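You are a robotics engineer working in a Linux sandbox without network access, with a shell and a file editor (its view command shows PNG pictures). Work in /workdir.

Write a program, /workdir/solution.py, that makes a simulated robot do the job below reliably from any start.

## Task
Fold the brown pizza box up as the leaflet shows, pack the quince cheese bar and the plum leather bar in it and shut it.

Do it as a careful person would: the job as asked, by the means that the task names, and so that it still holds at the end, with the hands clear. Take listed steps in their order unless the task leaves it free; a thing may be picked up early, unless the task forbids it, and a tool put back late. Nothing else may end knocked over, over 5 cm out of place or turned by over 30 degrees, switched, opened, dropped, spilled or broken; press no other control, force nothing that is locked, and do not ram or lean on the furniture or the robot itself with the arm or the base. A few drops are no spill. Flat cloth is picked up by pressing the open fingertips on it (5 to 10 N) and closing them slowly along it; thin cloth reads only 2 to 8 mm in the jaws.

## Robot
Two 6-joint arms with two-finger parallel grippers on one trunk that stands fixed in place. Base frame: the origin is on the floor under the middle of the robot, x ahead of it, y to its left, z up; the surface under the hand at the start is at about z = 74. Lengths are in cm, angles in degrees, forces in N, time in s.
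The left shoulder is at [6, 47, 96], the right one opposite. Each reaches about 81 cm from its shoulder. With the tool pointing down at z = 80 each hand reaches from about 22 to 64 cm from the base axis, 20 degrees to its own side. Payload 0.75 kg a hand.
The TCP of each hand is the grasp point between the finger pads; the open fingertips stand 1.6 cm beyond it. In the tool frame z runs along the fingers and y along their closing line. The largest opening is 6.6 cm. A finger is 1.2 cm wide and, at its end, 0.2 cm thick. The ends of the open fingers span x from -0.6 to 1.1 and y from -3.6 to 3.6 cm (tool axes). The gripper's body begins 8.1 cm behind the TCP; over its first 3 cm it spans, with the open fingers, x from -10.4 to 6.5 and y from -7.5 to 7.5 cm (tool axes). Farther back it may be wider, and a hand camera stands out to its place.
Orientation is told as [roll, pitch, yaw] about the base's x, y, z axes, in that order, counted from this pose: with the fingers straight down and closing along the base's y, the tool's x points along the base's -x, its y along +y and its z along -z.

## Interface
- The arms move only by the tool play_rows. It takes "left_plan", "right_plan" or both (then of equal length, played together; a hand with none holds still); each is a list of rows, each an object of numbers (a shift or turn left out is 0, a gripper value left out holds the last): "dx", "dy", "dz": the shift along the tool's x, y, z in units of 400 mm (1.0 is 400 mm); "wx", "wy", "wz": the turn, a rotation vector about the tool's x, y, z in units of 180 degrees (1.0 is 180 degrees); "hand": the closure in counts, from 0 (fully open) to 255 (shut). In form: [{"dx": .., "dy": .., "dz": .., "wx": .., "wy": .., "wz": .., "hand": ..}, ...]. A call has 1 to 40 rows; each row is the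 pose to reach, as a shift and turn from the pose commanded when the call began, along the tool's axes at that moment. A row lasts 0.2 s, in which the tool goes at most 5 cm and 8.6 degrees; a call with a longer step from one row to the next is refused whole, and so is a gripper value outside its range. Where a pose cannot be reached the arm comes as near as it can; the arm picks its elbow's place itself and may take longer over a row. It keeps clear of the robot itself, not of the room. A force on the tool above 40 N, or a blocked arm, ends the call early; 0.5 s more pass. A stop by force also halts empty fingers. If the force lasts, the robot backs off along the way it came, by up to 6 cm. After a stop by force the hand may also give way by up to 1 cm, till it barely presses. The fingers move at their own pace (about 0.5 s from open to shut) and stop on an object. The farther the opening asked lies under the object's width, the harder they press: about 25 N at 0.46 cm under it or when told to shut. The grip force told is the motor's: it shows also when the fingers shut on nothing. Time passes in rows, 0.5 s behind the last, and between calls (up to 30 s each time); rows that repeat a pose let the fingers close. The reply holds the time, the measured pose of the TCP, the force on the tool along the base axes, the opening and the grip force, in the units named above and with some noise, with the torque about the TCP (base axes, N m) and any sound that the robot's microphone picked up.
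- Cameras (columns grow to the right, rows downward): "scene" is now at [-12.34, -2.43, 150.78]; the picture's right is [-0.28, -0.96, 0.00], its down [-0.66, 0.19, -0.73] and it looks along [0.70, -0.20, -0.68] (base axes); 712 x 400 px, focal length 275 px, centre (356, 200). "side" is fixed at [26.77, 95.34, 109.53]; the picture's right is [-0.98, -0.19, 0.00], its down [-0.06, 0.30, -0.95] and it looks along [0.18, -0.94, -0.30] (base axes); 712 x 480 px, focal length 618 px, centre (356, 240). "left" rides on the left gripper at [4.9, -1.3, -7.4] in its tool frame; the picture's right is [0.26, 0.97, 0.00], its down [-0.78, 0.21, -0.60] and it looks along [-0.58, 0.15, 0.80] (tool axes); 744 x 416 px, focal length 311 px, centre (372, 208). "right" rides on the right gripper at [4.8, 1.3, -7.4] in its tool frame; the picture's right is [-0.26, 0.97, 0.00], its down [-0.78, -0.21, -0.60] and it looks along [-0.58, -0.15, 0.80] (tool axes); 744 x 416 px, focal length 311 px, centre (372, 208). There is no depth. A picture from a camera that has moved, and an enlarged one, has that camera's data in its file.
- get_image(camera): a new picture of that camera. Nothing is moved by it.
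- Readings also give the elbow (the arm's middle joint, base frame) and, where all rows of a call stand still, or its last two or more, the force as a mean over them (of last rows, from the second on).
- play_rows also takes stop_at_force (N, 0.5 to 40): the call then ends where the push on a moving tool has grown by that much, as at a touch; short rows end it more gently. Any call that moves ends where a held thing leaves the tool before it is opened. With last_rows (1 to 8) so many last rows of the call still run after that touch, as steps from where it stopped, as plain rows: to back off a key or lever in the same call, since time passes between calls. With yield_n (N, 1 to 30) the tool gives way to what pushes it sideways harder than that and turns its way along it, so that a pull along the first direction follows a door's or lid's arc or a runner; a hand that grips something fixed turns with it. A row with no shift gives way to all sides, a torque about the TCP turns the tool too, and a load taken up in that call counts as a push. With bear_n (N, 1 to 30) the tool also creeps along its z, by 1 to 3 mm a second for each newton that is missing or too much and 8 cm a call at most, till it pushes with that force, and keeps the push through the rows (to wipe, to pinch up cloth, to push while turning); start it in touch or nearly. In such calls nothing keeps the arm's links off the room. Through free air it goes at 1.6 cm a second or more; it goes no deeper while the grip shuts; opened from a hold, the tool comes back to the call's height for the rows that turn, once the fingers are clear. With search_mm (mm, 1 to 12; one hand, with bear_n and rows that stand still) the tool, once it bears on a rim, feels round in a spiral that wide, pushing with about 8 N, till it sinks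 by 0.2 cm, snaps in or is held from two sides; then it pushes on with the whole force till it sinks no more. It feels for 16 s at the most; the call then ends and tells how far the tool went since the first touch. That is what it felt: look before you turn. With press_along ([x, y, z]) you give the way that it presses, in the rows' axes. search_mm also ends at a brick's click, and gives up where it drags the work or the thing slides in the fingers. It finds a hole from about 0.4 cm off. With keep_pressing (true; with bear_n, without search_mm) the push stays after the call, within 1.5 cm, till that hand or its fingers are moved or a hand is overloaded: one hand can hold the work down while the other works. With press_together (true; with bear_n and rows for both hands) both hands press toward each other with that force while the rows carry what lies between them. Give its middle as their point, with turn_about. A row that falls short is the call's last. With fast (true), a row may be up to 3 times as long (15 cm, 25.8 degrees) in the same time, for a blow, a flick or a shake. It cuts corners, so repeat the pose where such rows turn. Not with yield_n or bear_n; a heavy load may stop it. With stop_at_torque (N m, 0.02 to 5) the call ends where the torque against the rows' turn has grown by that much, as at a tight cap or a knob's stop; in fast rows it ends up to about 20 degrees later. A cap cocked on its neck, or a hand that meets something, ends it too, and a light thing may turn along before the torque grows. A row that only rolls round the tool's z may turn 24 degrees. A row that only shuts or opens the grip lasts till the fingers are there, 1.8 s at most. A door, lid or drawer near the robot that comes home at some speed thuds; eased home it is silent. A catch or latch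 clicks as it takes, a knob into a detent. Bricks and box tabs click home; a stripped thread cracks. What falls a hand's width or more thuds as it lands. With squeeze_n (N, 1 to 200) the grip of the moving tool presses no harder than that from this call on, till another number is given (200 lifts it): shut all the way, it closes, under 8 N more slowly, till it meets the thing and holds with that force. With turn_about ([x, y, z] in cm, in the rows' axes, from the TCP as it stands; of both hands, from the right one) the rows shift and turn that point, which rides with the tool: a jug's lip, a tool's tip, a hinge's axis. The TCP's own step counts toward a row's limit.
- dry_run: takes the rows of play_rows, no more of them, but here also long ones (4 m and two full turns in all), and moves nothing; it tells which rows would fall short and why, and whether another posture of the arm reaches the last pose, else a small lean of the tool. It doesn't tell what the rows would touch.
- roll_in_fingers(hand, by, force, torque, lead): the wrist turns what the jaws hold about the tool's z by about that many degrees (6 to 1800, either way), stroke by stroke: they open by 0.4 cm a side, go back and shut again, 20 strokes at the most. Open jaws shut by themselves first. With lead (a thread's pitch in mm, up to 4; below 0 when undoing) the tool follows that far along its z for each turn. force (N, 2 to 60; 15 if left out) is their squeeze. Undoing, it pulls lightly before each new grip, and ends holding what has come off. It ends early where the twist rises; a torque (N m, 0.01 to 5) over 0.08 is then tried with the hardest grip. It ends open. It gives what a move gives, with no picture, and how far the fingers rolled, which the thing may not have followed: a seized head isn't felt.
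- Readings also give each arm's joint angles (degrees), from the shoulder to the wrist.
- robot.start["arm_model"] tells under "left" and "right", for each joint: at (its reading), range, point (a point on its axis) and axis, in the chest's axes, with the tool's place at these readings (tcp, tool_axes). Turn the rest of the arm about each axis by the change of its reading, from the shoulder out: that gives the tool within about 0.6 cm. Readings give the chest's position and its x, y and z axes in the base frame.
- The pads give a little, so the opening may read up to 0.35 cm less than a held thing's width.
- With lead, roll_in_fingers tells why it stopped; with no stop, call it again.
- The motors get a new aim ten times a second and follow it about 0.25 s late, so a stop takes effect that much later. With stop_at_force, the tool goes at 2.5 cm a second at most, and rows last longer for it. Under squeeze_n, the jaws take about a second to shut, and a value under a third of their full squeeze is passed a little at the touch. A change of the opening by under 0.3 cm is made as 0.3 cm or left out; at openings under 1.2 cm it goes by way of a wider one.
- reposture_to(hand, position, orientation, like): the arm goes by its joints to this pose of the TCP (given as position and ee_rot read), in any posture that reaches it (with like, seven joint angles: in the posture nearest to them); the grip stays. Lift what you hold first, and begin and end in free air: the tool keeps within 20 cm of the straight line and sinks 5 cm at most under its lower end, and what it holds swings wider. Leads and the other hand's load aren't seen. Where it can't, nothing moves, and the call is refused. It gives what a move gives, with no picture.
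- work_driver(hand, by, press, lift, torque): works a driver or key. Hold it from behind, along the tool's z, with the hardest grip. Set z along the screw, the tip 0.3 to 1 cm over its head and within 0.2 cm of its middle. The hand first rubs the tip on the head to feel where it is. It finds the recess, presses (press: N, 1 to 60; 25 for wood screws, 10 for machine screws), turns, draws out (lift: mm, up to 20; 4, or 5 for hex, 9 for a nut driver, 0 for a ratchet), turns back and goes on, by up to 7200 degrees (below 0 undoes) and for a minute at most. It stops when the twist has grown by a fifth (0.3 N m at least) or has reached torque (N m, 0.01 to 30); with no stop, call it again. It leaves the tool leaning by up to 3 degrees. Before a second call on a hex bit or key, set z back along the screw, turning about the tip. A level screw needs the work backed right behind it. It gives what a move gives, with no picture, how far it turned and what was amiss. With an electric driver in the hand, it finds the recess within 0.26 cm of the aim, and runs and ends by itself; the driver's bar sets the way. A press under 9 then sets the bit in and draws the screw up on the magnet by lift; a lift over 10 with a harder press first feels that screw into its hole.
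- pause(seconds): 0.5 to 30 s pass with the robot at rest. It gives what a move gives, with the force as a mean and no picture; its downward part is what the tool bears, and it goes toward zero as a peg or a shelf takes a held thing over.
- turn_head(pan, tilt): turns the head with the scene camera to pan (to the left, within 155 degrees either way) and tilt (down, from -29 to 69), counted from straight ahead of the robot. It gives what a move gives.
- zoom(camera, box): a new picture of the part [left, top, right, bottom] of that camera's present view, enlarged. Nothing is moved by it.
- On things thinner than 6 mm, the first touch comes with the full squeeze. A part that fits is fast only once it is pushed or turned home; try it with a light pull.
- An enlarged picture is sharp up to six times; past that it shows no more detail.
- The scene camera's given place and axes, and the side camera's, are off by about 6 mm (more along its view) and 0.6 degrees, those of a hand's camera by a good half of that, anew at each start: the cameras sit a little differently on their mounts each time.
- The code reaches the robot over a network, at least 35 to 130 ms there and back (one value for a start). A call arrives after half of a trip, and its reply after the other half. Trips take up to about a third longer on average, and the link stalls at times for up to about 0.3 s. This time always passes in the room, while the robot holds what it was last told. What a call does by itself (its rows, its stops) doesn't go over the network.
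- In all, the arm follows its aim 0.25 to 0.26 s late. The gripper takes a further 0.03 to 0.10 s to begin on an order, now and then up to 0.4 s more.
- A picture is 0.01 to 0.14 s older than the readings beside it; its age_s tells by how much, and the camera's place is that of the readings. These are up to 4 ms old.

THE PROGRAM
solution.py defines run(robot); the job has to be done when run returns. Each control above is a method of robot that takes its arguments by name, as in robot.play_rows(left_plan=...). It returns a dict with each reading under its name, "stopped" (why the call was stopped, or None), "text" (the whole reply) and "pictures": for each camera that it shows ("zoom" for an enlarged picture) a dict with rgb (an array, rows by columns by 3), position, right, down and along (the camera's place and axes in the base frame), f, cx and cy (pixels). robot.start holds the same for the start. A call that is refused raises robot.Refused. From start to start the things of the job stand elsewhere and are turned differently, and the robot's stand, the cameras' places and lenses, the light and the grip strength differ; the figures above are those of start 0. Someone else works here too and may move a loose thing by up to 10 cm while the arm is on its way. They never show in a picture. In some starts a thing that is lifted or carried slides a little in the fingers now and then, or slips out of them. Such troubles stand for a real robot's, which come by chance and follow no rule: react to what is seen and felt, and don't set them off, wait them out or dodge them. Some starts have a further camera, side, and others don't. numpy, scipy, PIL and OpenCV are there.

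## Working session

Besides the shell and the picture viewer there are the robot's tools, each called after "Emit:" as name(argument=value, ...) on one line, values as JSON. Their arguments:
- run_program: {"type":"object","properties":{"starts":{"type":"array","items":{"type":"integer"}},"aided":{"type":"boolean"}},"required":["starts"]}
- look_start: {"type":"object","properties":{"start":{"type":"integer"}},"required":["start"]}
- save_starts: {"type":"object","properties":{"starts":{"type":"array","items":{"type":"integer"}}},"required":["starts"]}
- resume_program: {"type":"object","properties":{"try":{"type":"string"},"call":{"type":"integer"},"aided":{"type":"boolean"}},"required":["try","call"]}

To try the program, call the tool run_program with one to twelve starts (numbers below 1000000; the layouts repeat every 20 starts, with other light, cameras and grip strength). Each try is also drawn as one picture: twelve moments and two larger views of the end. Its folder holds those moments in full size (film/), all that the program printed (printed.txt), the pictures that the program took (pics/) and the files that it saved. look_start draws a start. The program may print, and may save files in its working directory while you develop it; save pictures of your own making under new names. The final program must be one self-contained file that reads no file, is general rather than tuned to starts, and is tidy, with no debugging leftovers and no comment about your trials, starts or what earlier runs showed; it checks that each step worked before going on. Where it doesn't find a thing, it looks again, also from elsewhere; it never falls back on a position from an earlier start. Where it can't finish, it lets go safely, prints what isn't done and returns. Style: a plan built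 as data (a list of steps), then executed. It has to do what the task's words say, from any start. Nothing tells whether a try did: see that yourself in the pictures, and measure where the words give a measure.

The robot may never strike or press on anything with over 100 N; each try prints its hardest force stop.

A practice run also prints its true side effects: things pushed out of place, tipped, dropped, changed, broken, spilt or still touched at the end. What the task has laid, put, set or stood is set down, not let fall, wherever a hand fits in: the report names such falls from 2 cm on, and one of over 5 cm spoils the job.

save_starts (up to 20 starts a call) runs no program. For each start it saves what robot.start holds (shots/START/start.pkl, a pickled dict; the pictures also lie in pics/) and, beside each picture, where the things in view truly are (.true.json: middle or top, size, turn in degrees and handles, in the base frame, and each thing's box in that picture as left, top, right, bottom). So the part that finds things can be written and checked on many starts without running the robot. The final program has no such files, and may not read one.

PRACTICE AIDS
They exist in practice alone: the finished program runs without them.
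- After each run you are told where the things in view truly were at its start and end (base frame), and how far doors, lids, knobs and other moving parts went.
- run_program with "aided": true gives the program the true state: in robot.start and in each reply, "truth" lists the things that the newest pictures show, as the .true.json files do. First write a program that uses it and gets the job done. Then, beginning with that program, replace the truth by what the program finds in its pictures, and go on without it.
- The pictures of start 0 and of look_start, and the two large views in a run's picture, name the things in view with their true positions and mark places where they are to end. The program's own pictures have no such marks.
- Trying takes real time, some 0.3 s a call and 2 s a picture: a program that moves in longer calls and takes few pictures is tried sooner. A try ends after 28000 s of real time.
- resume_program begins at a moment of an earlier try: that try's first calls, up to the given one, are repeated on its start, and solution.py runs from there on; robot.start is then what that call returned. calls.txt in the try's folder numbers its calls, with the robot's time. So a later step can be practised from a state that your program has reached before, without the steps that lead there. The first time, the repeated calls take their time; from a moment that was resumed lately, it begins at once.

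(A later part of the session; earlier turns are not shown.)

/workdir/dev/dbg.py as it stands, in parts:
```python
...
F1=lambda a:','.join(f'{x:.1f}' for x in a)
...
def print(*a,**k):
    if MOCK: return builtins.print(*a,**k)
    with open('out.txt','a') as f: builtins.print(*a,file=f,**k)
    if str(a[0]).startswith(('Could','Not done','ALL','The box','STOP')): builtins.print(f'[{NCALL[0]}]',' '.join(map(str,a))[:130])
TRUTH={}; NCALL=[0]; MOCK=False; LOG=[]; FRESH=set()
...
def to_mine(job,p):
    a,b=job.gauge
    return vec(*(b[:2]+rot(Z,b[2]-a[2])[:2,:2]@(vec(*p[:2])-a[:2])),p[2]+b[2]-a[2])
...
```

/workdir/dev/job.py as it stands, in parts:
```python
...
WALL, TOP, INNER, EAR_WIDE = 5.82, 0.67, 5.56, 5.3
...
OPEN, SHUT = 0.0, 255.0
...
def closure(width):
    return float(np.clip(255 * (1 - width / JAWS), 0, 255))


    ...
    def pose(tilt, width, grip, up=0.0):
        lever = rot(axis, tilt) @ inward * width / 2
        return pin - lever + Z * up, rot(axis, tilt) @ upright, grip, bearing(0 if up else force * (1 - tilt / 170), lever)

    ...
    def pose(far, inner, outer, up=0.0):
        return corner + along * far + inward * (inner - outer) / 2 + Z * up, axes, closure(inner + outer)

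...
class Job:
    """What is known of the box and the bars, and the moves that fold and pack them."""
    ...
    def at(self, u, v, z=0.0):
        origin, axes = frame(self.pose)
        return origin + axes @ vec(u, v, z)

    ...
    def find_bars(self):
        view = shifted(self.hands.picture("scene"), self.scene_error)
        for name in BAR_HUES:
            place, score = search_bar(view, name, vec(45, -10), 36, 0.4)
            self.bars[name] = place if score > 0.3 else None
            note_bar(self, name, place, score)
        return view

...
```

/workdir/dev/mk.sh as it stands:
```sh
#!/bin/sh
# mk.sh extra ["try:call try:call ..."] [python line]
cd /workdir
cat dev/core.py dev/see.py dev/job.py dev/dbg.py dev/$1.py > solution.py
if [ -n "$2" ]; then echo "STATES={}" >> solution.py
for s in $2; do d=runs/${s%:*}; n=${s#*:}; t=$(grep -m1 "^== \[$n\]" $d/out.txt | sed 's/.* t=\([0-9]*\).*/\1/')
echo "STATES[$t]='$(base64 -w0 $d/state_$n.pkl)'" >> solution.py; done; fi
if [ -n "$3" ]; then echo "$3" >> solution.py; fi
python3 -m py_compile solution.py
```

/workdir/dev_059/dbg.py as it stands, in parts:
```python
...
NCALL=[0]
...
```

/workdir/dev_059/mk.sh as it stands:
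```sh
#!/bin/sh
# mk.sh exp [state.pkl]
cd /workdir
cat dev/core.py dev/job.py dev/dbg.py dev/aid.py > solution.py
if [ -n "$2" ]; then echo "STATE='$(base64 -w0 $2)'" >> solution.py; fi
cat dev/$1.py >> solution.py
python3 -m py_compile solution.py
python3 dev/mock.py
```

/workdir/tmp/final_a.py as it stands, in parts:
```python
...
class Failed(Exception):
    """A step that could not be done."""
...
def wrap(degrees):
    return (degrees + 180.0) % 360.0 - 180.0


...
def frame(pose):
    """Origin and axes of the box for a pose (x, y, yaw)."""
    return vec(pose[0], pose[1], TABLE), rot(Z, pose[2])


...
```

View /workdir/tmp/m99.png

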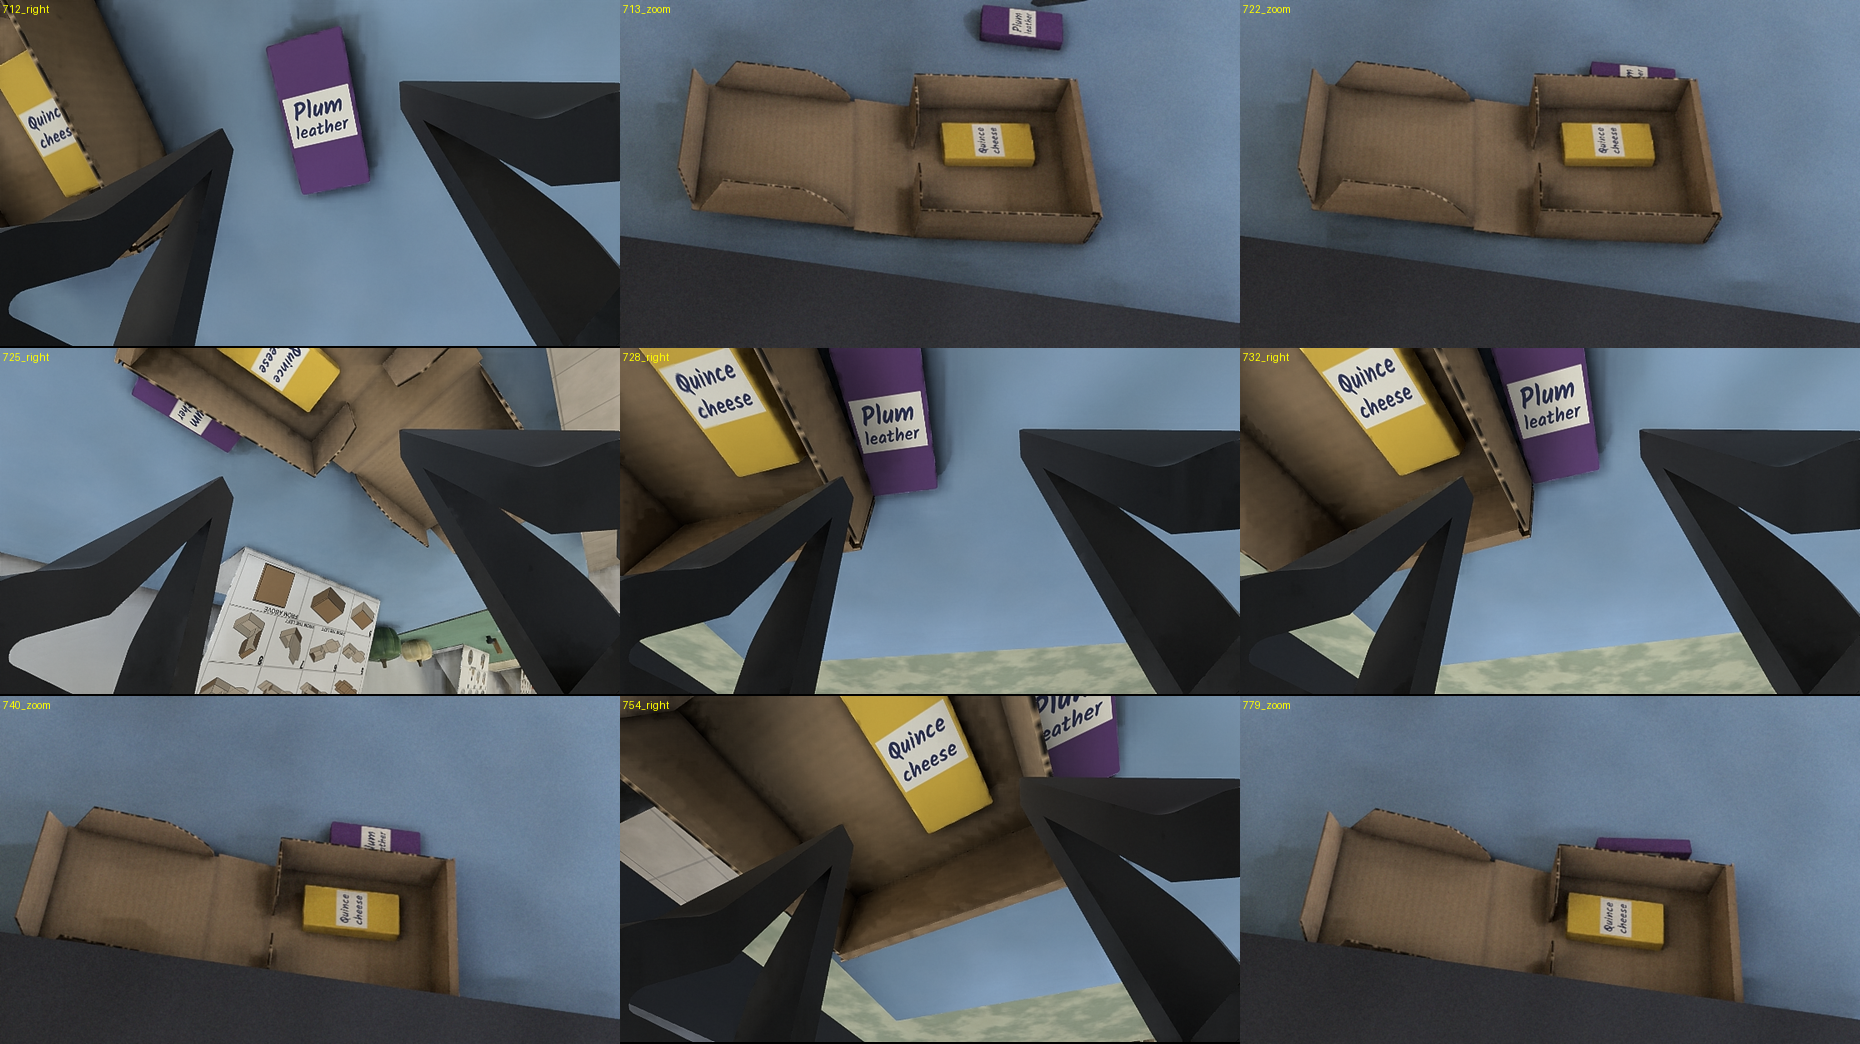

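```bash
cd /workdir && cat dev/dbg.py dev/plain.py && ls dev && ls runs | grep -E '^09[2-5]' | tr '\n' ' ' && grep -n "^== " runs/092_start77/out.txt | tail -8
```

```text
import pickle, base64, sys
np.set_printoptions(precision=2, suppress=True, linewidth=200)
F0=lambda a:','.join(f'{x:.0f}' for x in a)
F1=lambda a:','.join(f'{x:.1f}' for x in a)
F2=lambda a:','.join(f'{x:.2f}' for x in a)
import builtins
def print(*a,**k):
    if MOCK: return builtins.print(*a,**k)
    with open('out.txt','a') as f: builtins.print(*a,file=f,**k)
    if str(a[0]).startswith(('Could','Not done','ALL','The box','STOP')): builtins.print(f'[{NCALL[0]}]',' '.join(map(str,a))[:130])
TRUTH={}; NCALL=[0]; MOCK=False; LOG=[]; FRESH=set()
def _nm(n): return n.replace('brown pizza box ','').replace('left ','near ').replace('right ','far ')
def _truth(r):
    if 'truth' in r: TRUTH.update({_nm(t['name']):t for t in r['truth']}); FRESH.clear(); FRESH.update(_nm(t['name']) for t in r['truth'])
_call=Hands.call
def call(s,control,**k):
    r=_call(s,control,**k); NCALL[0]+=1; _truth(r)
    extra=[l for l in r['text'].split('\n') if l.strip() and not l.startswith(('stop','time_s','left_','right_','chest','head','left joints','right joints'))]
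    if control in('play_rows','pause','reposture_to') and (extra or r['stopped']): print(f'  [{NCALL[0]}] TEXT',str(r['stopped'])[:50 if 'left the' in str(r['stopped']) else 100],*[e[:200] for e in extra])
    if control=='play_rows' and r['stopped'] and 'left the' not in r['stopped']: show(s,'at stop',*[n for n in PARK if n+'_plan' in k])
    return r
Hands.call=call
AB=lambda n:''.join(w[0] for w in n.split()).upper().replace('FS','FaS')
def angles():
    b=TRUTH.get('brown pizza box')
    return '| '+' '.join(f"{AB(n)}={t['now']:.0f}" for n,t in sorted(TRUTH.items()) if abs(t.get('now',0))>2.5)+(f" @{F1(b['centre'][:2])} {b['yaw']:.0f} t{b['tilt']}" if b else '')
def show(h,tag,*names):
    s=f'  [{NCALL[0]}] {tag}'
    for n in names: s+=f" {n[0]}:e {F1(h.tip(n)[0]-h.goal(n)[0])} F {F0(h.reply[n+'_ft_force'])} o{h.reply[n+'_opening']}"
    print(s,angles())
def true_pose():
    M={'brown pizza box':(0,0),'back wall':(0,11.57),'front wall':(0,-11.57),'inner wall':(0,-18.02),'near back ear':(-11.05,11.26),'near front ear':(-11.05,-11.26),'far back ear':(11.05,11.26),'far front ear':(11.05,-11.26),'near side':(-11.06,0),'far side':(11.06,0),'lid':(0,22.63),'wall top':(0,-14.81),'near lid wing':(-9.95,22.98),'far lid wing':(9.95,22.98)}
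    T=TRUTH; n=[k for k in M if k in FRESH and T[k]['centre'][2]<74.25]; b=T['brown pizza box']
    if len(n)<3:
        if 'lid' in FRESH and T['lid']['centre'][2]<80: d=np.subtract(T['lid']['centre'],b['centre']); return vec(*b['centre'][:2],np.degrees(np.arctan2(-d[0],d[1])))
        return vec(*b['centre'][:2],b['yaw'])
    a=np.array([complex(*M[k]) for k in n]); b=np.array([complex(*T[k]['centre'][:2]) for k in n])
    r=((b-b.mean())*(a-a.mean()).conj()).sum(); r/=abs(r); c=b.mean()-r*a.mean()
    return vec(c.real,c.imag,np.degrees(np.angle(r)))
def to_mine(job,p):
    a,b=job.gauge
    return vec(*(b[:2]+rot(Z,b[2]-a[2])[:2,:2]@(vec(*p[:2])-a[:2])),p[2]+b[2]-a[2])
def strip(o):
    if isinstance(o,dict) and not isinstance(o,Counter): return {k:(np.zeros(v.shape[:2]+(0,)) if k=='rgb' else strip(v)) for k,v in o.items()}
    if isinstance(o,(list,tuple)): return type(o)(strip(v) for v in o)
    return o
def log(kind,job,**more):
    LOG.append(strip(dict(kind=kind,n=NCALL[0],pose=job.pose,angles=dict(job.angles),unsure=set(job.unsure),truth=(to_mine(job,true_pose()),{p:TRUTH[p]['now'] for p in PANELS if p in TRUTH and 'now' in TRUTH[p]},set(FRESH)) if TRUTH and hasattr(job,'gauge') else None,**more)))
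    if not MOCK: pickle.dump(LOG,open('log.pkl','wb'))
def mark(job,step):
    print(f'== [{NCALL[0]}] {step.what} t={job.hands.reply["time_s"]:.0f}',angles())
    st=dict(arms={n:strip(vars(a)) for n,a in job.hands.arms.items()},job=strip({k:v for k,v in vars(job).items() if k!='hands'}),n=NCALL[0],step=K[0])
    for k in('table','room'):
        if st['job'][k] is not None: st['job'][k]=st['job'][k].astype(np.float16 if k=='room' else bool)
    import zlib
    if not MOCK: open(f'state_{NCALL[0]}.pkl','wb').write(zlib.compress(pickle.dumps(st)))
    if step.what.startswith(STOP): print('STOP'); raise SystemExit
def note(job,name):
    if NOTES and not MOCK: log('hand',job,view=job.hands.picture(name),name=name)
def note_look(job,view): log('look',job,view=view)
def note_seen(job,ang,misfit):
    s=' '.join(f"{AB(p)}={ang[p]:.0f}"+(f"({TRUTH[p]['now']:.0f})" if p in TRUTH and abs(TRUTH[p].get('now',0)-ang[p])>2.5 else '') for p in PANELS if p in job.unsure or (abs(TRUTH.get(p,{}).get('now',ang[p])-ang[p])>2.5))
    print(f'  [{NCALL[0]}] look',F1(job.pose),'err',F1(job.pose-to_mine(job,true_pose())) if TRUTH else '',f'mis {misfit:.3f}',s)
def note_confirm(job,view,here,stayed,there,moved):
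    log('confirm',job,view=view)
    if apart(here,job.pose)>.4 or apart(there,job.pose)>.6 or stayed<60: print(f'  [{NCALL[0]}] confirm',F1(here-job.pose),stayed,F1(there-job.pose),moved)
def note_sight(job,name,x,count,spread): print('   ',name[0],count,F1(x[:6]),F2(np.sqrt(np.diag(spread))))
def note_fit(job,sights,mounts,misses):
    if TRUTH: job.gauge=(true_pose(),job.pose)
    print('  cal',len(sights),'pose',job.pose,true_pose() if TRUTH else '','rms',np.sqrt((misses**2).mean(0)),*[F1(a.offset) for a in job.hands.arms.values()]); log('cal',job,sights=sights,mounts=mounts)
def note_bar(job,name,place,score):
    t=TRUTH.get(name); print('  bar',name[0],F1(place),f'{score:.2f}','true',F1(to_mine(job,(*t['centre'][:2],(t['yaw'])%180-90))) if t and hasattr(job,'gauge') else '')
K=[-1]
_co=carry_out
def carry_out(job,step): K[0]+=1; return _co(job,step)
STOP=('-',); NOTES=False
_run=run
def run(robot):
    global Job,PLAN
    _truth(robot.start)
    try:
        if 'STATES' not in globals(): return _run(robot)
        STATE=STATES[min(STATES,key=lambda t:abs(t-robot.start['time_s']))]
        import zlib
        st=pickle.loads(zlib.decompress(base64.b64decode(STATE))); robot.start.setdefault('pictures',{}).update({n:st['arms'][n]['mount'] for n in PARK}); job=Job(robot); vars(job).update(st['job']); NCALL[0]=st['n']
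        if job.room is not None: job.room=job.room.astype(np.float32)
        for n,a in job.hands.arms.items(): vars(a).update(st['arms'][n])
        if "last_seen" not in st["job"]: job.last_seen=dict(job.angles)
        K[0]=st['step']-1
        for step in PLAN[st['step']:]:
            if not carry_out(job,step): print('Not done',step.what); return
        print('ALL DONE',angles())
    except SystemExit: pass
aid.py
an1.py
an2.py
an3.py
an4.py
an5.py
an6.py
an7.py
an8.py
core.py
dbg.py
draw.py
e1.py
e2.py
e3.py
e4.py
e5.py
ed.py
ev.py
feas.py
final.py
guard.py
guard2.py
job.py
kin.py
lay.py
ld.py
lib0.py
lid.sh
mk.sh
mock.py
mont.py
o.sh
o2.sh
plain.py
rect.py
see.py
t_bar.py
t_cl.py
t_grasp.py
t_hand.py
t_look.py
t_ov.py
t_seat.py
t_st.py
vis0.py
x1.py
x2.py
x3.py
x4.py
x5.py
x6.py
x7.py
x8.py
y1.py
y2.py
y3.py
092_start60 092_start62 092_start64 092_start65 092_start67 092_start70 092_start73 092_start74 092_start76 092_start77 092_start78 092_start79 093_start78 094_start101 094_start108 094_start115 095_start101 134:== [438] fold the back wall up t=814 | FBE=92 FFE=90 FaS=90 FW=90 IW=99 NBE=92 NFE=90 NS=90 WT=80 @35.5,1.2 0 t0
141:== [457] fold the near wing t=860 | BW=13 FBE=92 FFE=90 FaS=90 FW=90 IW=97 LF=8 NBE=92 NFE=90 NS=90 WT=82 @35.5,1.4 0 t0
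149:== [494] fold the near wing t=930 | BW=10 FBE=91 FFE=90 FaS=90 FW=90 IW=97 LF=8 NBE=92 NFE=90 NLW=64 NS=90 WT=83 @39.2,-15.5 -2 t0
155:== [518] fold the far wing t=975 | BW=10 FBE=91 FFE=90 FaS=90 FW=90 IW=96 LF=8 NBE=91 NFE=90 NLW=93 NS=90 WT=83 @39.2,-15.5 -2 t0
163:== [552] fold the flap t=1044 | BW=10 FBE=91 FFE=90 FLW=95 FaS=90 FW=90 IW=96 LF=8 NBE=91 NFE=90 NLW=93 NS=90 WT=83 @34.8,-12.8 4 t0
171:== [577] pack the quince cheese bar t=1090 | BW=9 FBE=91 FFE=90 FLW=95 FaS=90 FW=90 IW=96 LF=75 NBE=91 NFE=90 NLW=93 NS=90 WT=83 @35.1,-12.7 4 t0
182:== [590] pack the plum leather bar t=1114 | BW=9 FBE=91 FFE=90 FLW=95 FaS=89 FW=90 IW=96 LF=75 NBE=91 NFE=90 NLW=93 NS=90 WT=83 @35.2,-12.7 4 t0
191:== [601] shut the lid t=1139 | BW=9 FBE=91 FFE=90 FLW=95 FaS=89 FW=90 IW=96 LF=75 NBE=91 NFE=90 NLW=93 NS=89 WT=83 @35.2,-12.7 4 t0
```

```bash
cd /workdir && sed -n 410,470p solution.py && cat dev/ed.py && cat dev/final.py | head -40
```

```text
    return x, info


# ---------------------------------------------------------------- the box
# Its frame: u across it, away from the robot; v from the front wall toward the lid.
SIDES, ENDS = {1: "far ", -1: "near "}, {-1: "front ear", 1: "back ear"}


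def mirrored(half):
    return half + [(-u, v) for u, v in half[::-1]]


def panels():
    """Each panel's parent, a point and the direction of its crease, and its outline when it lies flat."""
    table = {"base": (None, (0, 0), X, mirrored([(8.15, -8.65), (8.15, 8.65)])),
             "front wall": ("base", (0, -8.65), -X, mirrored([(8.15, -14.47), (8.15, -8.65)])),
             "wall top": ("front wall", (0, -14.47), -X, mirrored([(7.85, -15.14), (7.85, -14.47)])),
             "inner wall": ("wall top", (0, -15.14), -X, mirrored([(7.55, -20.7), (7.85, -15.14)])),
             "back wall": ("base", (0, 8.65), X, mirrored([(8.15, 8.65), (8.15, 14.48)])),
             "lid": ("back wall", (0, 14.48), X, mirrored([(7.7, 14.48), (7.7, 30.65)])),
             "lid flap": ("lid", (0, 30.65), X, mirrored([(7.2, 30.65), (6.0, 35.6)]))}
    for s, side in SIDES.items():
        def flipped(corners, end=1):
            return [(s * u, end * v) for u, v in corners[::s * end]]

        table[side + "side"] = ("base", (s * 8.15, 0), -s * Y, flipped([(8.15, -8.32), (13.93, -8.32), (13.93, 8.32), (8.15, 8.32)]))
        for end, ear in ENDS.items():
            table[side + ear] = (side + "side", (0, end * 8.32), end * X,
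                                 flipped([(8.45, 8.32), (13.73, 8.32), (13.73, 12.25), (12.75, 14.26), (8.45, 14.26)], end))
        table[side + "lid wing"] = ("lid", (s * 7.7, 0), -s * Y, flipped(
            [(7.7, 15.1), (8.6, 15.3), (9.7, 15.95), (10.6, 16.95), (11.45, 18.2), (12.6, 20.4), (12.6, 28.1), (7.7, 29.9)]))
        table[side + "tab"] = ("inner wall", (0, 0), X, flipped([(2.9, -21.02), (6.0, -21.02), (6.15, -20.7), (2.75, -20.7)]))
    return {name: (parent, vec(*at, CARD / 2), axis, np.array(corners, float)) for name, (parent, at, axis, corners) in table.items()}


PANELS = panels()


def rims():
    """Points along every panel's edges, on both faces: panel, place, direction and outward normal."""
    rows = []
    for k, (_, _, _, corners) in enumerate(PANELS.values()):
        for a, b in zip(corners, np.roll(corners, -1, 0)):
            length = np.linalg.norm(b - a)
            t = (b - a) / length
            for s in np.linspace(0.3, length - 0.3, int(length * 2)) if length > 1 else ():
                rows += [(k, *(a + t * s), z, *t, 0, t[1], -t[0], 0) for z in (0.02, CARD - 0.02)]
    rows = np.array(rows)
    return rows[:, 0].astype(int), rows[:, 1:4], rows[:, 4:7], rows[:, 7:]


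RIM_PANEL, RIM_POINT, RIM_ALONG, RIM_OUT = rims()


def frame(pose):
    """Origin and axes of the box for a pose (x, y, yaw)."""
    return vec(pose[0], pose[1], TABLE), rot(Z, pose[2])


def placements(pose, angles):
    """For each panel, the shift and turn that take it from the flat blank to where it is."""
class E:
    def __init__(s,f): s.f='/workdir/dev/'+f+'.py'; s.s=open(s.f).read()
    def rep(s,a,b):
        assert s.s.count(a)>=1,'missing: '+a
        s.s=s.s.replace(a,b); s.save(); return s
    def cut(s,a,b,new):
        i=s.s.index(a); j=s.s.index(b,i+1) if b else len(s.s); s.s=s.s[:i]+new+s.s[j:]; s.save(); return s
    def save(s): open(s.f,'w').write(s.s)
"""Builds the clean solution.py from core + see + job."""
import ast, re, sys
DOC = '''"""Folds the brown pizza box up as its leaflet shows, packs the two bars in it and shuts it.

The head camera finds the flat blank and the bars, and the hands' cameras measure the arms' errors against the blank.
PLAN, at the end of the file, lists the steps in the leaflet's order. After each go at a step, a model of the box is
fitted to a new picture, and the step is repeated till it is seen to be done. Lengths are in cm, angles in degrees.
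"""
'''
src = ''.join(open(f'/workdir/dev/{n}.py').read() for n in ('core', 'see', 'job'))
debug = re.compile(r'^\s*(show|note|note_look|note_seen|note_confirm|note_sight|note_fit|note_bar|mark)\(')
src = DOC + ''.join(l for l in src.splitlines(True) if not debug.match(l))
out = sys.argv[1] if len(sys.argv) > 1 else '/workdir/solution.py'
open(out, 'w').write(src)
tree = ast.parse(src)
names = [n.id for n in ast.walk(tree) if isinstance(n, ast.Name) and isinstance(n.ctx, ast.Load)]
attrs = [n.attr for n in ast.walk(tree) if isinstance(n, ast.Attribute) and isinstance(n.ctx, ast.Load)]
for n in ast.walk(tree):
    if isinstance(n, ast.FunctionDef):
        if n.name not in names + attrs + ['run', '__init__']: print('unused def', n.name)
        loads = {m.id for m in ast.walk(n) if isinstance(m, ast.Name) and isinstance(m.ctx, ast.Load)} | {m.target.id for m in ast.walk(n) if isinstance(m, ast.AugAssign) and isinstance(m.target, ast.Name)}
        stores = {m.id for m in ast.walk(n) if isinstance(m, ast.Name) and isinstance(m.ctx, ast.Store)} | {a.arg for a in n.args.args}
        if stores - loads - {'_', 'self'}: print('unused in', n.name, stores - loads - {'_', 'self'})
    if isinstance(n, ast.Attribute) and isinstance(n.ctx, ast.Store) and n.attr not in attrs: print('unused attr', n.attr)
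for n in tree.body:
    if isinstance(n, ast.Assign):
        for m in ast.walk(n):
            if isinstance(m, ast.Name) and isinstance(m.ctx, ast.Store) and m.id not in names: print('unused global', m.id)
    if isinstance(n, (ast.Import, ast.ImportFrom)):
        for a in n.names:
            if (a.asname or a.name) not in names: print('unused import', a.name)
import builtins
defined = {n.name for n in ast.walk(tree) if isinstance(n, (ast.FunctionDef, ast.ClassDef))} | {n.id for n in ast.walk(tree) if isinstance(n, ast.Name) and isinstance(n.ctx, ast.Store)} | {n.arg for n in ast.walk(tree) if isinstance(n, ast.arg)} | {a.asname or a.name for n in ast.walk(tree) if isinstance(n, (ast.Import, ast.ImportFrom)) for a in n.names} | {n.name for n in ast.walk(tree) if isinstance(n, ast.ExceptHandler)} | set(dir(builtins))
print('undefined', set(names) - defined, len(src.splitlines()), 'lines')
```

```bash
cd /workdir && grep -n "mark(\|note_bar\|note(" dev/job.py && sed -n '/^def carry_out/,$p' dev/job.py && cat > dev/z1.py <<'EOF'

# staged drops: DROPS = {name: [(u, v, yaw), ...]}
DROPS={}; SKIP=False; DROPPED=set()
def bar_truth(job,name):
    t=TRUTH.get(name)
    if t:
        p=to_mine(job,(*t['centre'][:2],t['yaw'])); o,a=frame(job.pose); uv=(p[:2]-o[:2])@a[:2,:2]
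        builtins.print(f'[{NCALL[0]}]',name[:4],'uv',F1(uv),'z',f"{t['centre'][2]-74:.1f}",'yaw',f'{wrap(p[2]-job.pose[2]):.0f}','tilt',t.get('tilt'),'fresh' if name in FRESH else 'old')
_carry=Job.carry
def carry(s,name,target,clear):
    if clear<WALL or not DROPS.get(name): return _carry(s,name,target,clear)
    u,v,yaw=DROPS[name].pop(0); h=s.hands; move=h.move; cs=globals()['carry_stages']
    def stages(source,target,tilt,cant,clear):
        a=list(cs(source,target,tilt,cant,clear)); tip,axes,_=a[3][-1]
        a[4]=[(tip,axes,SHUT)]; a[5]=[(tip,axes,closure(5.2))]*4+[(tip+Z*2,axes,closure(5.2))]
        return a
    globals()['carry_stages']=stages
    try: _carry(s,name,np.r_[s.at(u,v)[:2],s.pose[2]+90+yaw],clear)
    finally: globals()['carry_stages']=cs
    DROPPED.add(name)
    raise Failed('staged drop')
Job.carry=carry
_packed=Job.packed
def packed(s,name):
    if SKIP and name in DROPPED:
        s.find_bars(); bar_truth(s,name); return True
    r=_packed(s,name); bar_truth(s,name); return r
Job.packed=packed
EOF
sh dev/mk.sh z1 "092_start77:577" "DROPS={QUINCE:[(9.3,0,0)],PLUM:[(-2,-10.5,0)]}; SKIP=True; STOP=('shut',)"; sed -n 171,191p runs/092_start77/out.txt | cut -c1-160
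```

```text
321:            note_bar(self, name, place, score)
789:            note_bar(self, name, place, score)
995:                mark(job, step)
def carry_out(job, step):
    """Repeats a step, with a look after each go, till it is seen to be done; tells whether it is."""
    for go in range(step.goes + 1):
        try:
            if job.calibrated and (go or job.unsure):
                job.park()
                job.look()
            if step.done(job):
                return True
            if go < step.goes:
                mark(job, step)
                step.act(job)
        except (Failed, ValueError, job.hands.robot.Refused) as trouble:
            print(f"Could not {step.what} at this go: {trouble}")
            job.back_off()
    return False


def run(robot):
    job = Job(robot)
    for k, step in enumerate(PLAN):
        if not carry_out(job, step):
            print("Not done: " + "; ".join(later.what for later in PLAN[k:] if later is not CLEAR))
            return
    print("The box is folded, packed and shut.")
== [577] pack the quince cheese bar t=1090 | BW=9 FBE=91 FFE=90 FLW=95 FaS=90 FW=90 IW=96 LF=75 NBE=91 NFE=90 NLW=93 NS=90 WT=83 @35.1,-12.7 4 t0
  bar q 50.4,-33.4,3.0 0.71 true 49.9,-33.2,0.3
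  [582] carry r:e -0.0,-0.0,-0.3 F 2,1,4 o4.59 | BW=9 FBE=91 FFE=90 FLW=95 FaS=90 FW=90 IW=96 LF=75 NBE=91 NFE=90 NLW=93 NS=90 WT=83 @35.1,-12.7 4 t0
  [583] carry r:e -0.0,0.2,-0.2 F 11,6,-7 o4.59 | BW=9 FBE=91 FFE=90 FLW=95 FaS=90 FW=90 IW=96 LF=75 NBE=91 NFE=90 NLW=93 NS=90 WT=83 @35.1,-12.7 4 t0
  [584] carry r:e -0.1,0.1,-0.3 F -8,-9,0 o4.59 | BW=9 FBE=91 FFE=90 FLW=95 FaS=90 FW=90 IW=96 LF=75 NBE=91 NFE=90 NLW=93 NS=90 WT=83 @35.1,-12.7 4 t0
  [585] put r:e -0.0,0.1,-0.2 F -1,-1,5 o4.59 | BW=9 FBE=91 FFE=90 FLW=95 FaS=90 FW=90 IW=96 LF=75 NBE=91 NFE=90 NLW=93 NS=90 WT=83 @35.1,-12.7 4 t0
  [588] look 35.6,-12.3,4.6 err 0.0,0.1,0.2 mis 0.000 IW=101(96) FFE=93(90)
  bar q 38.6,-12.0,-81.0 0.73 true 38.4,-12.0,-84.7
  bar p 55.8,-16.8,-90.0 0.85 true 55.7,-16.8,-89.7
  bar q 38.6,-12.0,-81.0 0.73 true 38.4,-12.0,-84.7
  bar p 55.8,-16.8,-90.0 0.85 true 55.7,-16.8,-89.7
== [590] pack the plum leather bar t=1114 | BW=9 FBE=91 FFE=90 FLW=95 FaS=89 FW=90 IW=96 LF=75 NBE=91 NFE=90 NLW=93 NS=90 WT=83 @35.2,-12.7 4 t0
  bar p 55.6,-16.8,-90.0 0.89 true 55.7,-16.8,-89.7
  [594] carry r:e 0.0,0.2,0.1 F -10,-4,4 o4.59 | BW=9 FBE=91 FFE=90 FLW=95 FaS=89 FW=90 IW=96 LF=75 NBE=91 NFE=90 NLW=93 NS=90 WT=83 @35.2,-12.7 4 t0
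  [595] carry r:e -0.2,0.1,-0.0 F 14,7,-8 o4.59 | BW=9 FBE=91 FFE=90 FLW=95 FaS=89 FW=90 IW=96 LF=75 NBE=91 NFE=90 NLW=93 NS=90 WT=83 @35.2,-12.7 4 t0
  [596] carry r:e 0.1,0.1,-0.2 F 9,8,-6 o4.59 | BW=9 FBE=91 FFE=90 FLW=95 FaS=89 FW=90 IW=96 LF=75 NBE=91 NFE=90 NLW=93 NS=90 WT=83 @35.2,-12.7 4 t0
  [597] put r:e -0.0,0.2,0.2 F -5,-5,9 o4.59 | BW=9 FBE=91 FFE=90 FLW=95 FaS=89 FW=90 IW=96 LF=75 NBE=91 NFE=90 NLW=93 NS=90 WT=83 @35.2,-12.7 4 t0
  [600] look 35.6,-12.3,4.5 err 0.1,0.1,0.1 mis 0.001 IW=101(96) FFE=93(90)
  bar q 39.4,-12.0,-81.0 0.75 true 38.9,-11.9,-82.7
  bar p 33.0,-12.4,-84.0 0.83 true 32.9,-12.2,-85.7
== [601] shut the lid t=1139 | BW=9 FBE=91 FFE=90 FLW=95 FaS=89 FW=90 IW=96 LF=75 NBE=91 NFE=90 NLW=93 NS=89 WT=83 @35.2,-12.7 4 t0
```

Emit:
resume_program(try="092_start77", call=577, aided=true)

```text
start 77: the program ran to its end; ended at 1154 s after 38 calls; force stops 1, the hardest at 40 N; side effects: quince bar was dropped, not set down; quince cheese bar was let fall 6 cm into its place; plum leather bar was let fall 2 cm into its place; picture: runs/097_start77/film.png
truly, at the start (base frame, cm): brown pizza box middle [30.2, 8.2, 74.1], turned 9.0 degrees; quince cheese bar middle [28.9, -15.8, 74.8], turned -88.0 degrees; brown pizza box inside top [30.2, 8.4, 74.3], turned 9.0 degrees; plum leather bar middle [44.4, -15.1, 74.8], turned 90.0 degrees; brown pizza box right side middle [41.1, 10.0, 74.1], turned to -0.0 degrees (shut 90.0, open 0.0); brown pizza box back wall middle [28.3, 19.6, 74.1], turned to -0.0 degrees (shut 90.0, open 0.0); brown pizza box right back ear middle [39.3, 21.1, 74.1], turned to 0.0 degrees (shut 90.0, open 0.0); brown pizza box inner wall middle [33.1, -9.6, 74.1], turned to -0.0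 degrees (shut 90.0, open 0.0); brown pizza box wall top middle [32.6, -6.4, 74.1], turned to -0.0 degrees (shut 90.0, open 0.0); brown pizza box front wall middle [32.0, -3.2, 74.1], turned to -0.0 degrees (shut 90.0, open 0.0); brown pizza box left side middle [19.3, 6.4, 74.1], turned to -0.0 degrees (shut 90.0, open 0.0); brown pizza box right front ear middle [42.9, -1.1, 74.1], turned to -0.0 degrees (shut 90.0, open 0.0); brown pizza box left back ear middle [17.5, 17.6, 74.1], turned to 0.0 degrees (shut 90.0, open 0.0); brown pizza box left front ear middle [21.1, -4.7, 74.1], turned to -0.0 degrees (shut 90.0, open 0.0); brown pizza box lid middle [26.6, 30.5, 74.1], turned to 0.0 degrees (shut 90.0, open 0.0); brown pizza box right lid wing middle [36.3, 32.5, 74.1], turned to 0.0 degrees (shut 90.0, open 0.0)
truly, at the end (base frame, cm): brown pizza box middle [35.0, -12.6, 74.1], turned 6.0 degrees; quince cheese bar middle [48.1, -12.0, 74.8], turned -176.0 degrees; brown pizza box inside top [34.9, -12.4, 74.3], turned 6.0 degrees; plum leather bar middle [34.1, -23.9, 78.3], turned 6.0 degrees; brown pizza box wall top middle [35.8, -20.9, 80.0], turned to 83.3 degrees (shut 90.0, open 0.0); brown pizza box left front ear middle [30.6, -21.4, 77.1], turned to 89.6 degrees (shut 90.0, open 0.0); brown pizza box lid flap middle [31.9, 18.1, 79.8], turned to 74.5 degrees (shut 90.0, open 0.0); brown pizza box front wall middle [35.8, -21.2, 77.1], turned to 89.6 degrees (shut 90.0, open 0.0); brown pizza box inner wall middle [35.7, -20.5, 77.2], turned to 95.9 degrees (shut 90.0, open 0.0); brown pizza box right front ear middle [41.0, -20.3, 77.1], turned to 89.6 degrees (shut 90.0, open 0.0); brown pizza box left side middle [26.8, -13.4, 77.1], turned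 to 89.5 degrees (shut 90.0, open 0.0); brown pizza box right lid wing middle [40.2, 10.6, 78.5], turned to 94.8 degrees (shut 90.0, open 0.0); brown pizza box left lid wing middle [25.2, 9.1, 78.5], turned to 92.9 degrees (shut 90.0, open 0.0); brown pizza box lid middle [32.7, 9.8, 76.3], turned to -1.3 degrees (shut 90.0, open 0.0); brown pizza box right side middle [43.1, -11.7, 77.1], turned to 89.7 degrees (shut 90.0, open 0.0); pizza box leaflet middle [63.3, 35.4, 87.3], turned -74.0 degrees
truly, parts that move: brown pizza box right side turns from 90 (shut) to 0 (open) degrees: -0 at the start, -0 to 153.1 on the way, 89.7 at the end; brown pizza box back wall turns from 90 (shut) to 0 (open) degrees: -0 at the start, -2.5 to 13.2 on the way, 9.4 at the end; brown pizza box right back ear turns from 90 (shut) to 0 (open) degrees: 0 at the start, -41.9 to 172 on the way, 91.1 at the end; brown pizza box inner wall turns from 90 (shut) to 0 (open) degrees: -0 at the start, -0 to 108.9 on the way, 95.9 at the end; brown pizza box wall top turns from 90 (shut) to 0 (open) degrees: -0 at the start, -0.3 to 97.1 on the way, 83.3 at the end; brown pizza box front wall turns from 90 (shut) to 0 (open) degrees: -0 at the start, -1.9 to 90.4 on the way, 89.6 at the end; brown pizza box left side turns from 90 (shut) to 0 (open) degrees: -0 at the start, -0 to 150.5 on the way, 89.5 at the end; brown pizza box right front ear turns from 90 (shut) to 0 (open) degrees: -0 at the start, -41.6 to 172 on the way, 89.6 at the end
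[578] quin uv 12.7,-22.0 z 0.8 yaw -94 tilt 0 fresh
[588] Could not pack the quince cheese bar at this go: staged drop
[592] quin uv 12.9,-0.3 z 0.8 yaw 180 tilt 180 fresh
[593] plum uv 19.7,-6.1 z 0.8 yaw -4 tilt 0 fresh
[611] Could not pack the plum leather bar at this go: staged drop
[615] plum uv -2.1,-11.3 z 4.3 yaw 0 tilt 53 fresh
[615] STOP
```

```bash
cd /workdir && sh dev/mk.sh z1 "092_start77:577" "DROPS={QUINCE:[(7.5,0,0)],PLUM:[(-2.5,-7,0)]}; SKIP=True; STOP=('shut',)"; grep -v "^    [lr] " runs/097_start77/out.txt | cut -c1-110 | grep -n "bar \|look\|TEXT"
```

```text
1:  bar q 50.2,-33.2,0.0 0.82 true 49.9,-33.2,0.3
2:  bar p 55.8,-16.8,-90.0 0.86 true 55.7,-16.8,-89.7
3:== [578] pack the quince cheese bar t=1091 | FFE=90 FLW=95 FaS=90 FW=90 IW=96 LF=75 NFE=90 NLW=93 NS=90 WT=83 
4:  bar q 50.4,-33.4,3.0 0.70 true 49.9,-33.2,0.3
9:Could not pack the quince cheese bar at this go: staged drop
10:  [591] look 35.5,-12.3,4.5 err 0.1,0.1,0.1 mis 0.000 IW=101(96) FFE=93(90)
11:  bar q 49.4,-11.6,-84.0 0.75 true 48.5,-11.6,-85.7
12:  bar p 55.8,-16.8,-90.0 0.86 true 55.7,-16.8,-89.7
13:  bar q 49.0,-11.6,-84.0 0.75 true 48.5,-11.6,-85.7
14:  bar p 55.8,-16.8,-90.0 0.85 true 55.7,-16.8,-89.7
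15:== [593] pack the plum leather bar t=1114 | BW=9 FBE=91 FFE=90 FLW=95 FaS=90 FW=90 IW=96 LF=75 NBE=91 NFE=90 N
17:  [602] look 35.4,-12.2,6.2 err 0.0,0.1,-0.0 mis 0.000 IW=101(96) FFE=93(90)
18:  bar p 55.6,-16.8,-90.0 0.89 true 55.7,-16.8,-89.7
23:Could not pack the plum leather bar at this go: staged drop
24:  [614] look 35.4,-12.2,6.2 err 0.0,0.1,-0.0 mis 0.000 IW=101(96) FFE=93(90)
25:  bar q 49.0,-11.6,-84.0 0.78 true 48.5,-11.6,-85.7
26:  bar p 37.0,-24.4,33.0 0.64 true 34.6,-23.6,-83.7
```

Emit:
resume_program(try="092_start77", call=577, aided=true)

```text
start 77: the program ran to its end; ended at 1156 s after 40 calls; force stops 0; side effects: quince bar was dropped, not set down; quince cheese bar was let fall 7 cm into its place; plum leather bar was let fall 2 cm into its place; picture: runs/098_start77/film.png
truly, at the start (base frame, cm): brown pizza box middle [30.2, 8.2, 74.1], turned 9.0 degrees; quince cheese bar middle [28.9, -15.8, 74.8], turned -88.0 degrees; brown pizza box inside top [30.2, 8.4, 74.3], turned 9.0 degrees; plum leather bar middle [44.4, -15.1, 74.8], turned 90.0 degrees; brown pizza box right side middle [41.1, 10.0, 74.1], turned to -0.0 degrees (shut 90.0, open 0.0); brown pizza box back wall middle [28.3, 19.6, 74.1], turned to -0.0 degrees (shut 90.0, open 0.0); brown pizza box right back ear middle [39.3, 21.1, 74.1], turned to 0.0 degrees (shut 90.0, open 0.0); brown pizza box inner wall middle [33.1, -9.6, 74.1], turned to -0.0 degrees (shut 90.0, open 0.0); brown pizza box wall top middle [32.6, -6.4, 74.1], turned to -0.0 degrees (shut 90.0, open 0.0); brown pizza box front wall middle [32.0, -3.2, 74.1], turned to -0.0 degrees (shut 90.0, open 0.0); brown pizza box left side middle [19.3, 6.4, 74.1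], turned to -0.0 degrees (shut 90.0, open 0.0); brown pizza box right front ear middle [42.9, -1.1, 74.1], turned to -0.0 degrees (shut 90.0, open 0.0); brown pizza box left back ear middle [17.5, 17.6, 74.1], turned to 0.0 degrees (shut 90.0, open 0.0); brown pizza box left front ear middle [21.1, -4.7, 74.1], turned to -0.0 degrees (shut 90.0, open 0.0); brown pizza box lid middle [26.6, 30.5, 74.1], turned to 0.0 degrees (shut 90.0, open 0.0); brown pizza box right lid wing middle [36.3, 32.5, 74.1], turned to 0.0 degrees (shut 90.0, open 0.0)
truly, at the end (base frame, cm): brown pizza box middle [35.1, -12.7, 74.1], turned 6.0 degrees; quince cheese bar middle [38.8, -12.5, 75.1], turned -173.0 degrees; brown pizza box inside top [35.1, -12.5, 74.3], turned 6.0 degrees; plum leather bar middle [33.4, -18.8, 78.7], turned 6.0 degrees; brown pizza box wall top middle [36.0, -21.0, 80.0], turned to 83.2 degrees (shut 90.0, open 0.0); brown pizza box lid flap middle [31.8, 18.0, 79.8], turned to 74.5 degrees (shut 90.0, open 0.0); brown pizza box front wall middle [36.0, -21.3, 77.1], turned to 89.6 degrees (shut 90.0, open 0.0); brown pizza box inner wall middle [35.9, -20.6, 77.2], turned to 96.1 degrees (shut 90.0, open 0.0); brown pizza box left side middle [27.0, -13.5, 77.1], turned to 89.5 degrees (shut 90.0, open 0.0); brown pizza box right lid wing middle [40.2, 10.5, 78.5], turned to 94.8 degrees (shut 90.0, open 0.0); brown pizza box left lid wing middle [25.2, 8.9, 78.5], turned to 92.9 degrees (shut 90.0, open 0.0); brown pizza box lid middle [32.7, 9.7, 76.2], turned to -1.4 degrees (shut 90.0, open 0.0); brown pizza box right side middle [43.2, -11.8, 77.1], turned to 89.6 degrees (shut 90.0, open 0.0); pizza box leaflet middle [63.3, 35.4, 87.3], turned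 -74.0 degrees; brown pizza box left back ear middle [29.0, -5.0, 77.1], turned to 91.1 degrees (shut 90.0, open 0.0); brown pizza box right back ear middle [39.4, -3.9, 77.1], turned to 91.1 degrees (shut 90.0, open 0.0)
truly, parts that move: brown pizza box right side turns from 90 (shut) to 0 (open) degrees: -0 at the start, -0 to 89.6 on the way, 89.6 at the end; brown pizza box back wall turns from 90 (shut) to 0 (open) degrees: -0 at the start, -0 to 9.5 on the way, 9.5 at the end; brown pizza box right back ear turns from 90 (shut) to 0 (open) degrees: 0 at the start, 0 to 91.1 on the way, 91.1 at the end; brown pizza box inner wall turns from 90 (shut) to 0 (open) degrees: -0 at the start, -0 to 96.9 on the way, 96.1 at the end; brown pizza box wall top turns from 90 (shut) to 0 (open) degrees: -0 at the start, -0 to 83.8 on the way, 83.2 at the end; brown pizza box front wall turns from 90 (shut) to 0 (open) degrees: -0 at the start, -0 to 90.2 on the way, 89.6 at the end; brown pizza box left side turns from 90 (shut) to 0 (open) degrees: -0 at the start, -0 to 89.5 on the way, 89.5 at the end; brown pizza box right front ear turns from 90 (shut) to 0 (open) degrees: -0 at the start, -0 to -0 on the way, -0 at the end
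[578] quin uv 12.7,-22.0 z 0.8 yaw -94 tilt 0 fresh
[588] Could not pack the quince cheese bar at this go: staged drop
[592] quin uv 3.6,-0.4 z 1.1 yaw -179 tilt 180 fresh
[593] plum uv 19.7,-6.0 z 0.8 yaw -4 tilt 0 fresh
[613] Could not pack the plum leather bar at this go: staged drop
[617] plum uv -2.4,-6.0 z 4.7 yaw -0 tilt 55 fresh
[617] STOP
```

```bash
cd /workdir && sed -n '/^def lean/,/^$/p' dev/core.py && sed -n '/^def project/,/^def warmth/p' dev/see.py && sed -n '/    def carry_way/,/    # -* the lid/p' dev/job.py | grep -n "show\|note" ; cp dev/job.py tmp/job_a.py; cp dev/see.py tmp/see_a.py; cp dev/core.py tmp/core_a.py; grep -n "^from\|^import" dev/*.py | grep -v "dev/[a-bd-ik-rt-z]"
```

```text
def lean(azimuth, tilt, roll=0.0):
    """Tool axes with the fingers tilted toward an azimuth; at roll 0 they close across the tilt."""
    return rot(Z, azimuth) @ rot(Y, -tilt) @ rot(Z, roll) @ DOWN

24:            note_bar(self, name, place, score)
35:            show(h, "carry", "right")
44:        show(h, "put", "right")
dev/core.py:1:import re
dev/core.py:2:from collections import Counter, namedtuple
dev/core.py:3:from contextlib import suppress
dev/core.py:4:from itertools import product
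dev/core.py:6:import cv2
dev/core.py:7:import numpy as np
dev/core.py:8:from scipy.optimize import least_squares
dev/core.py:9:from scipy.spatial.transform import Rotation
```

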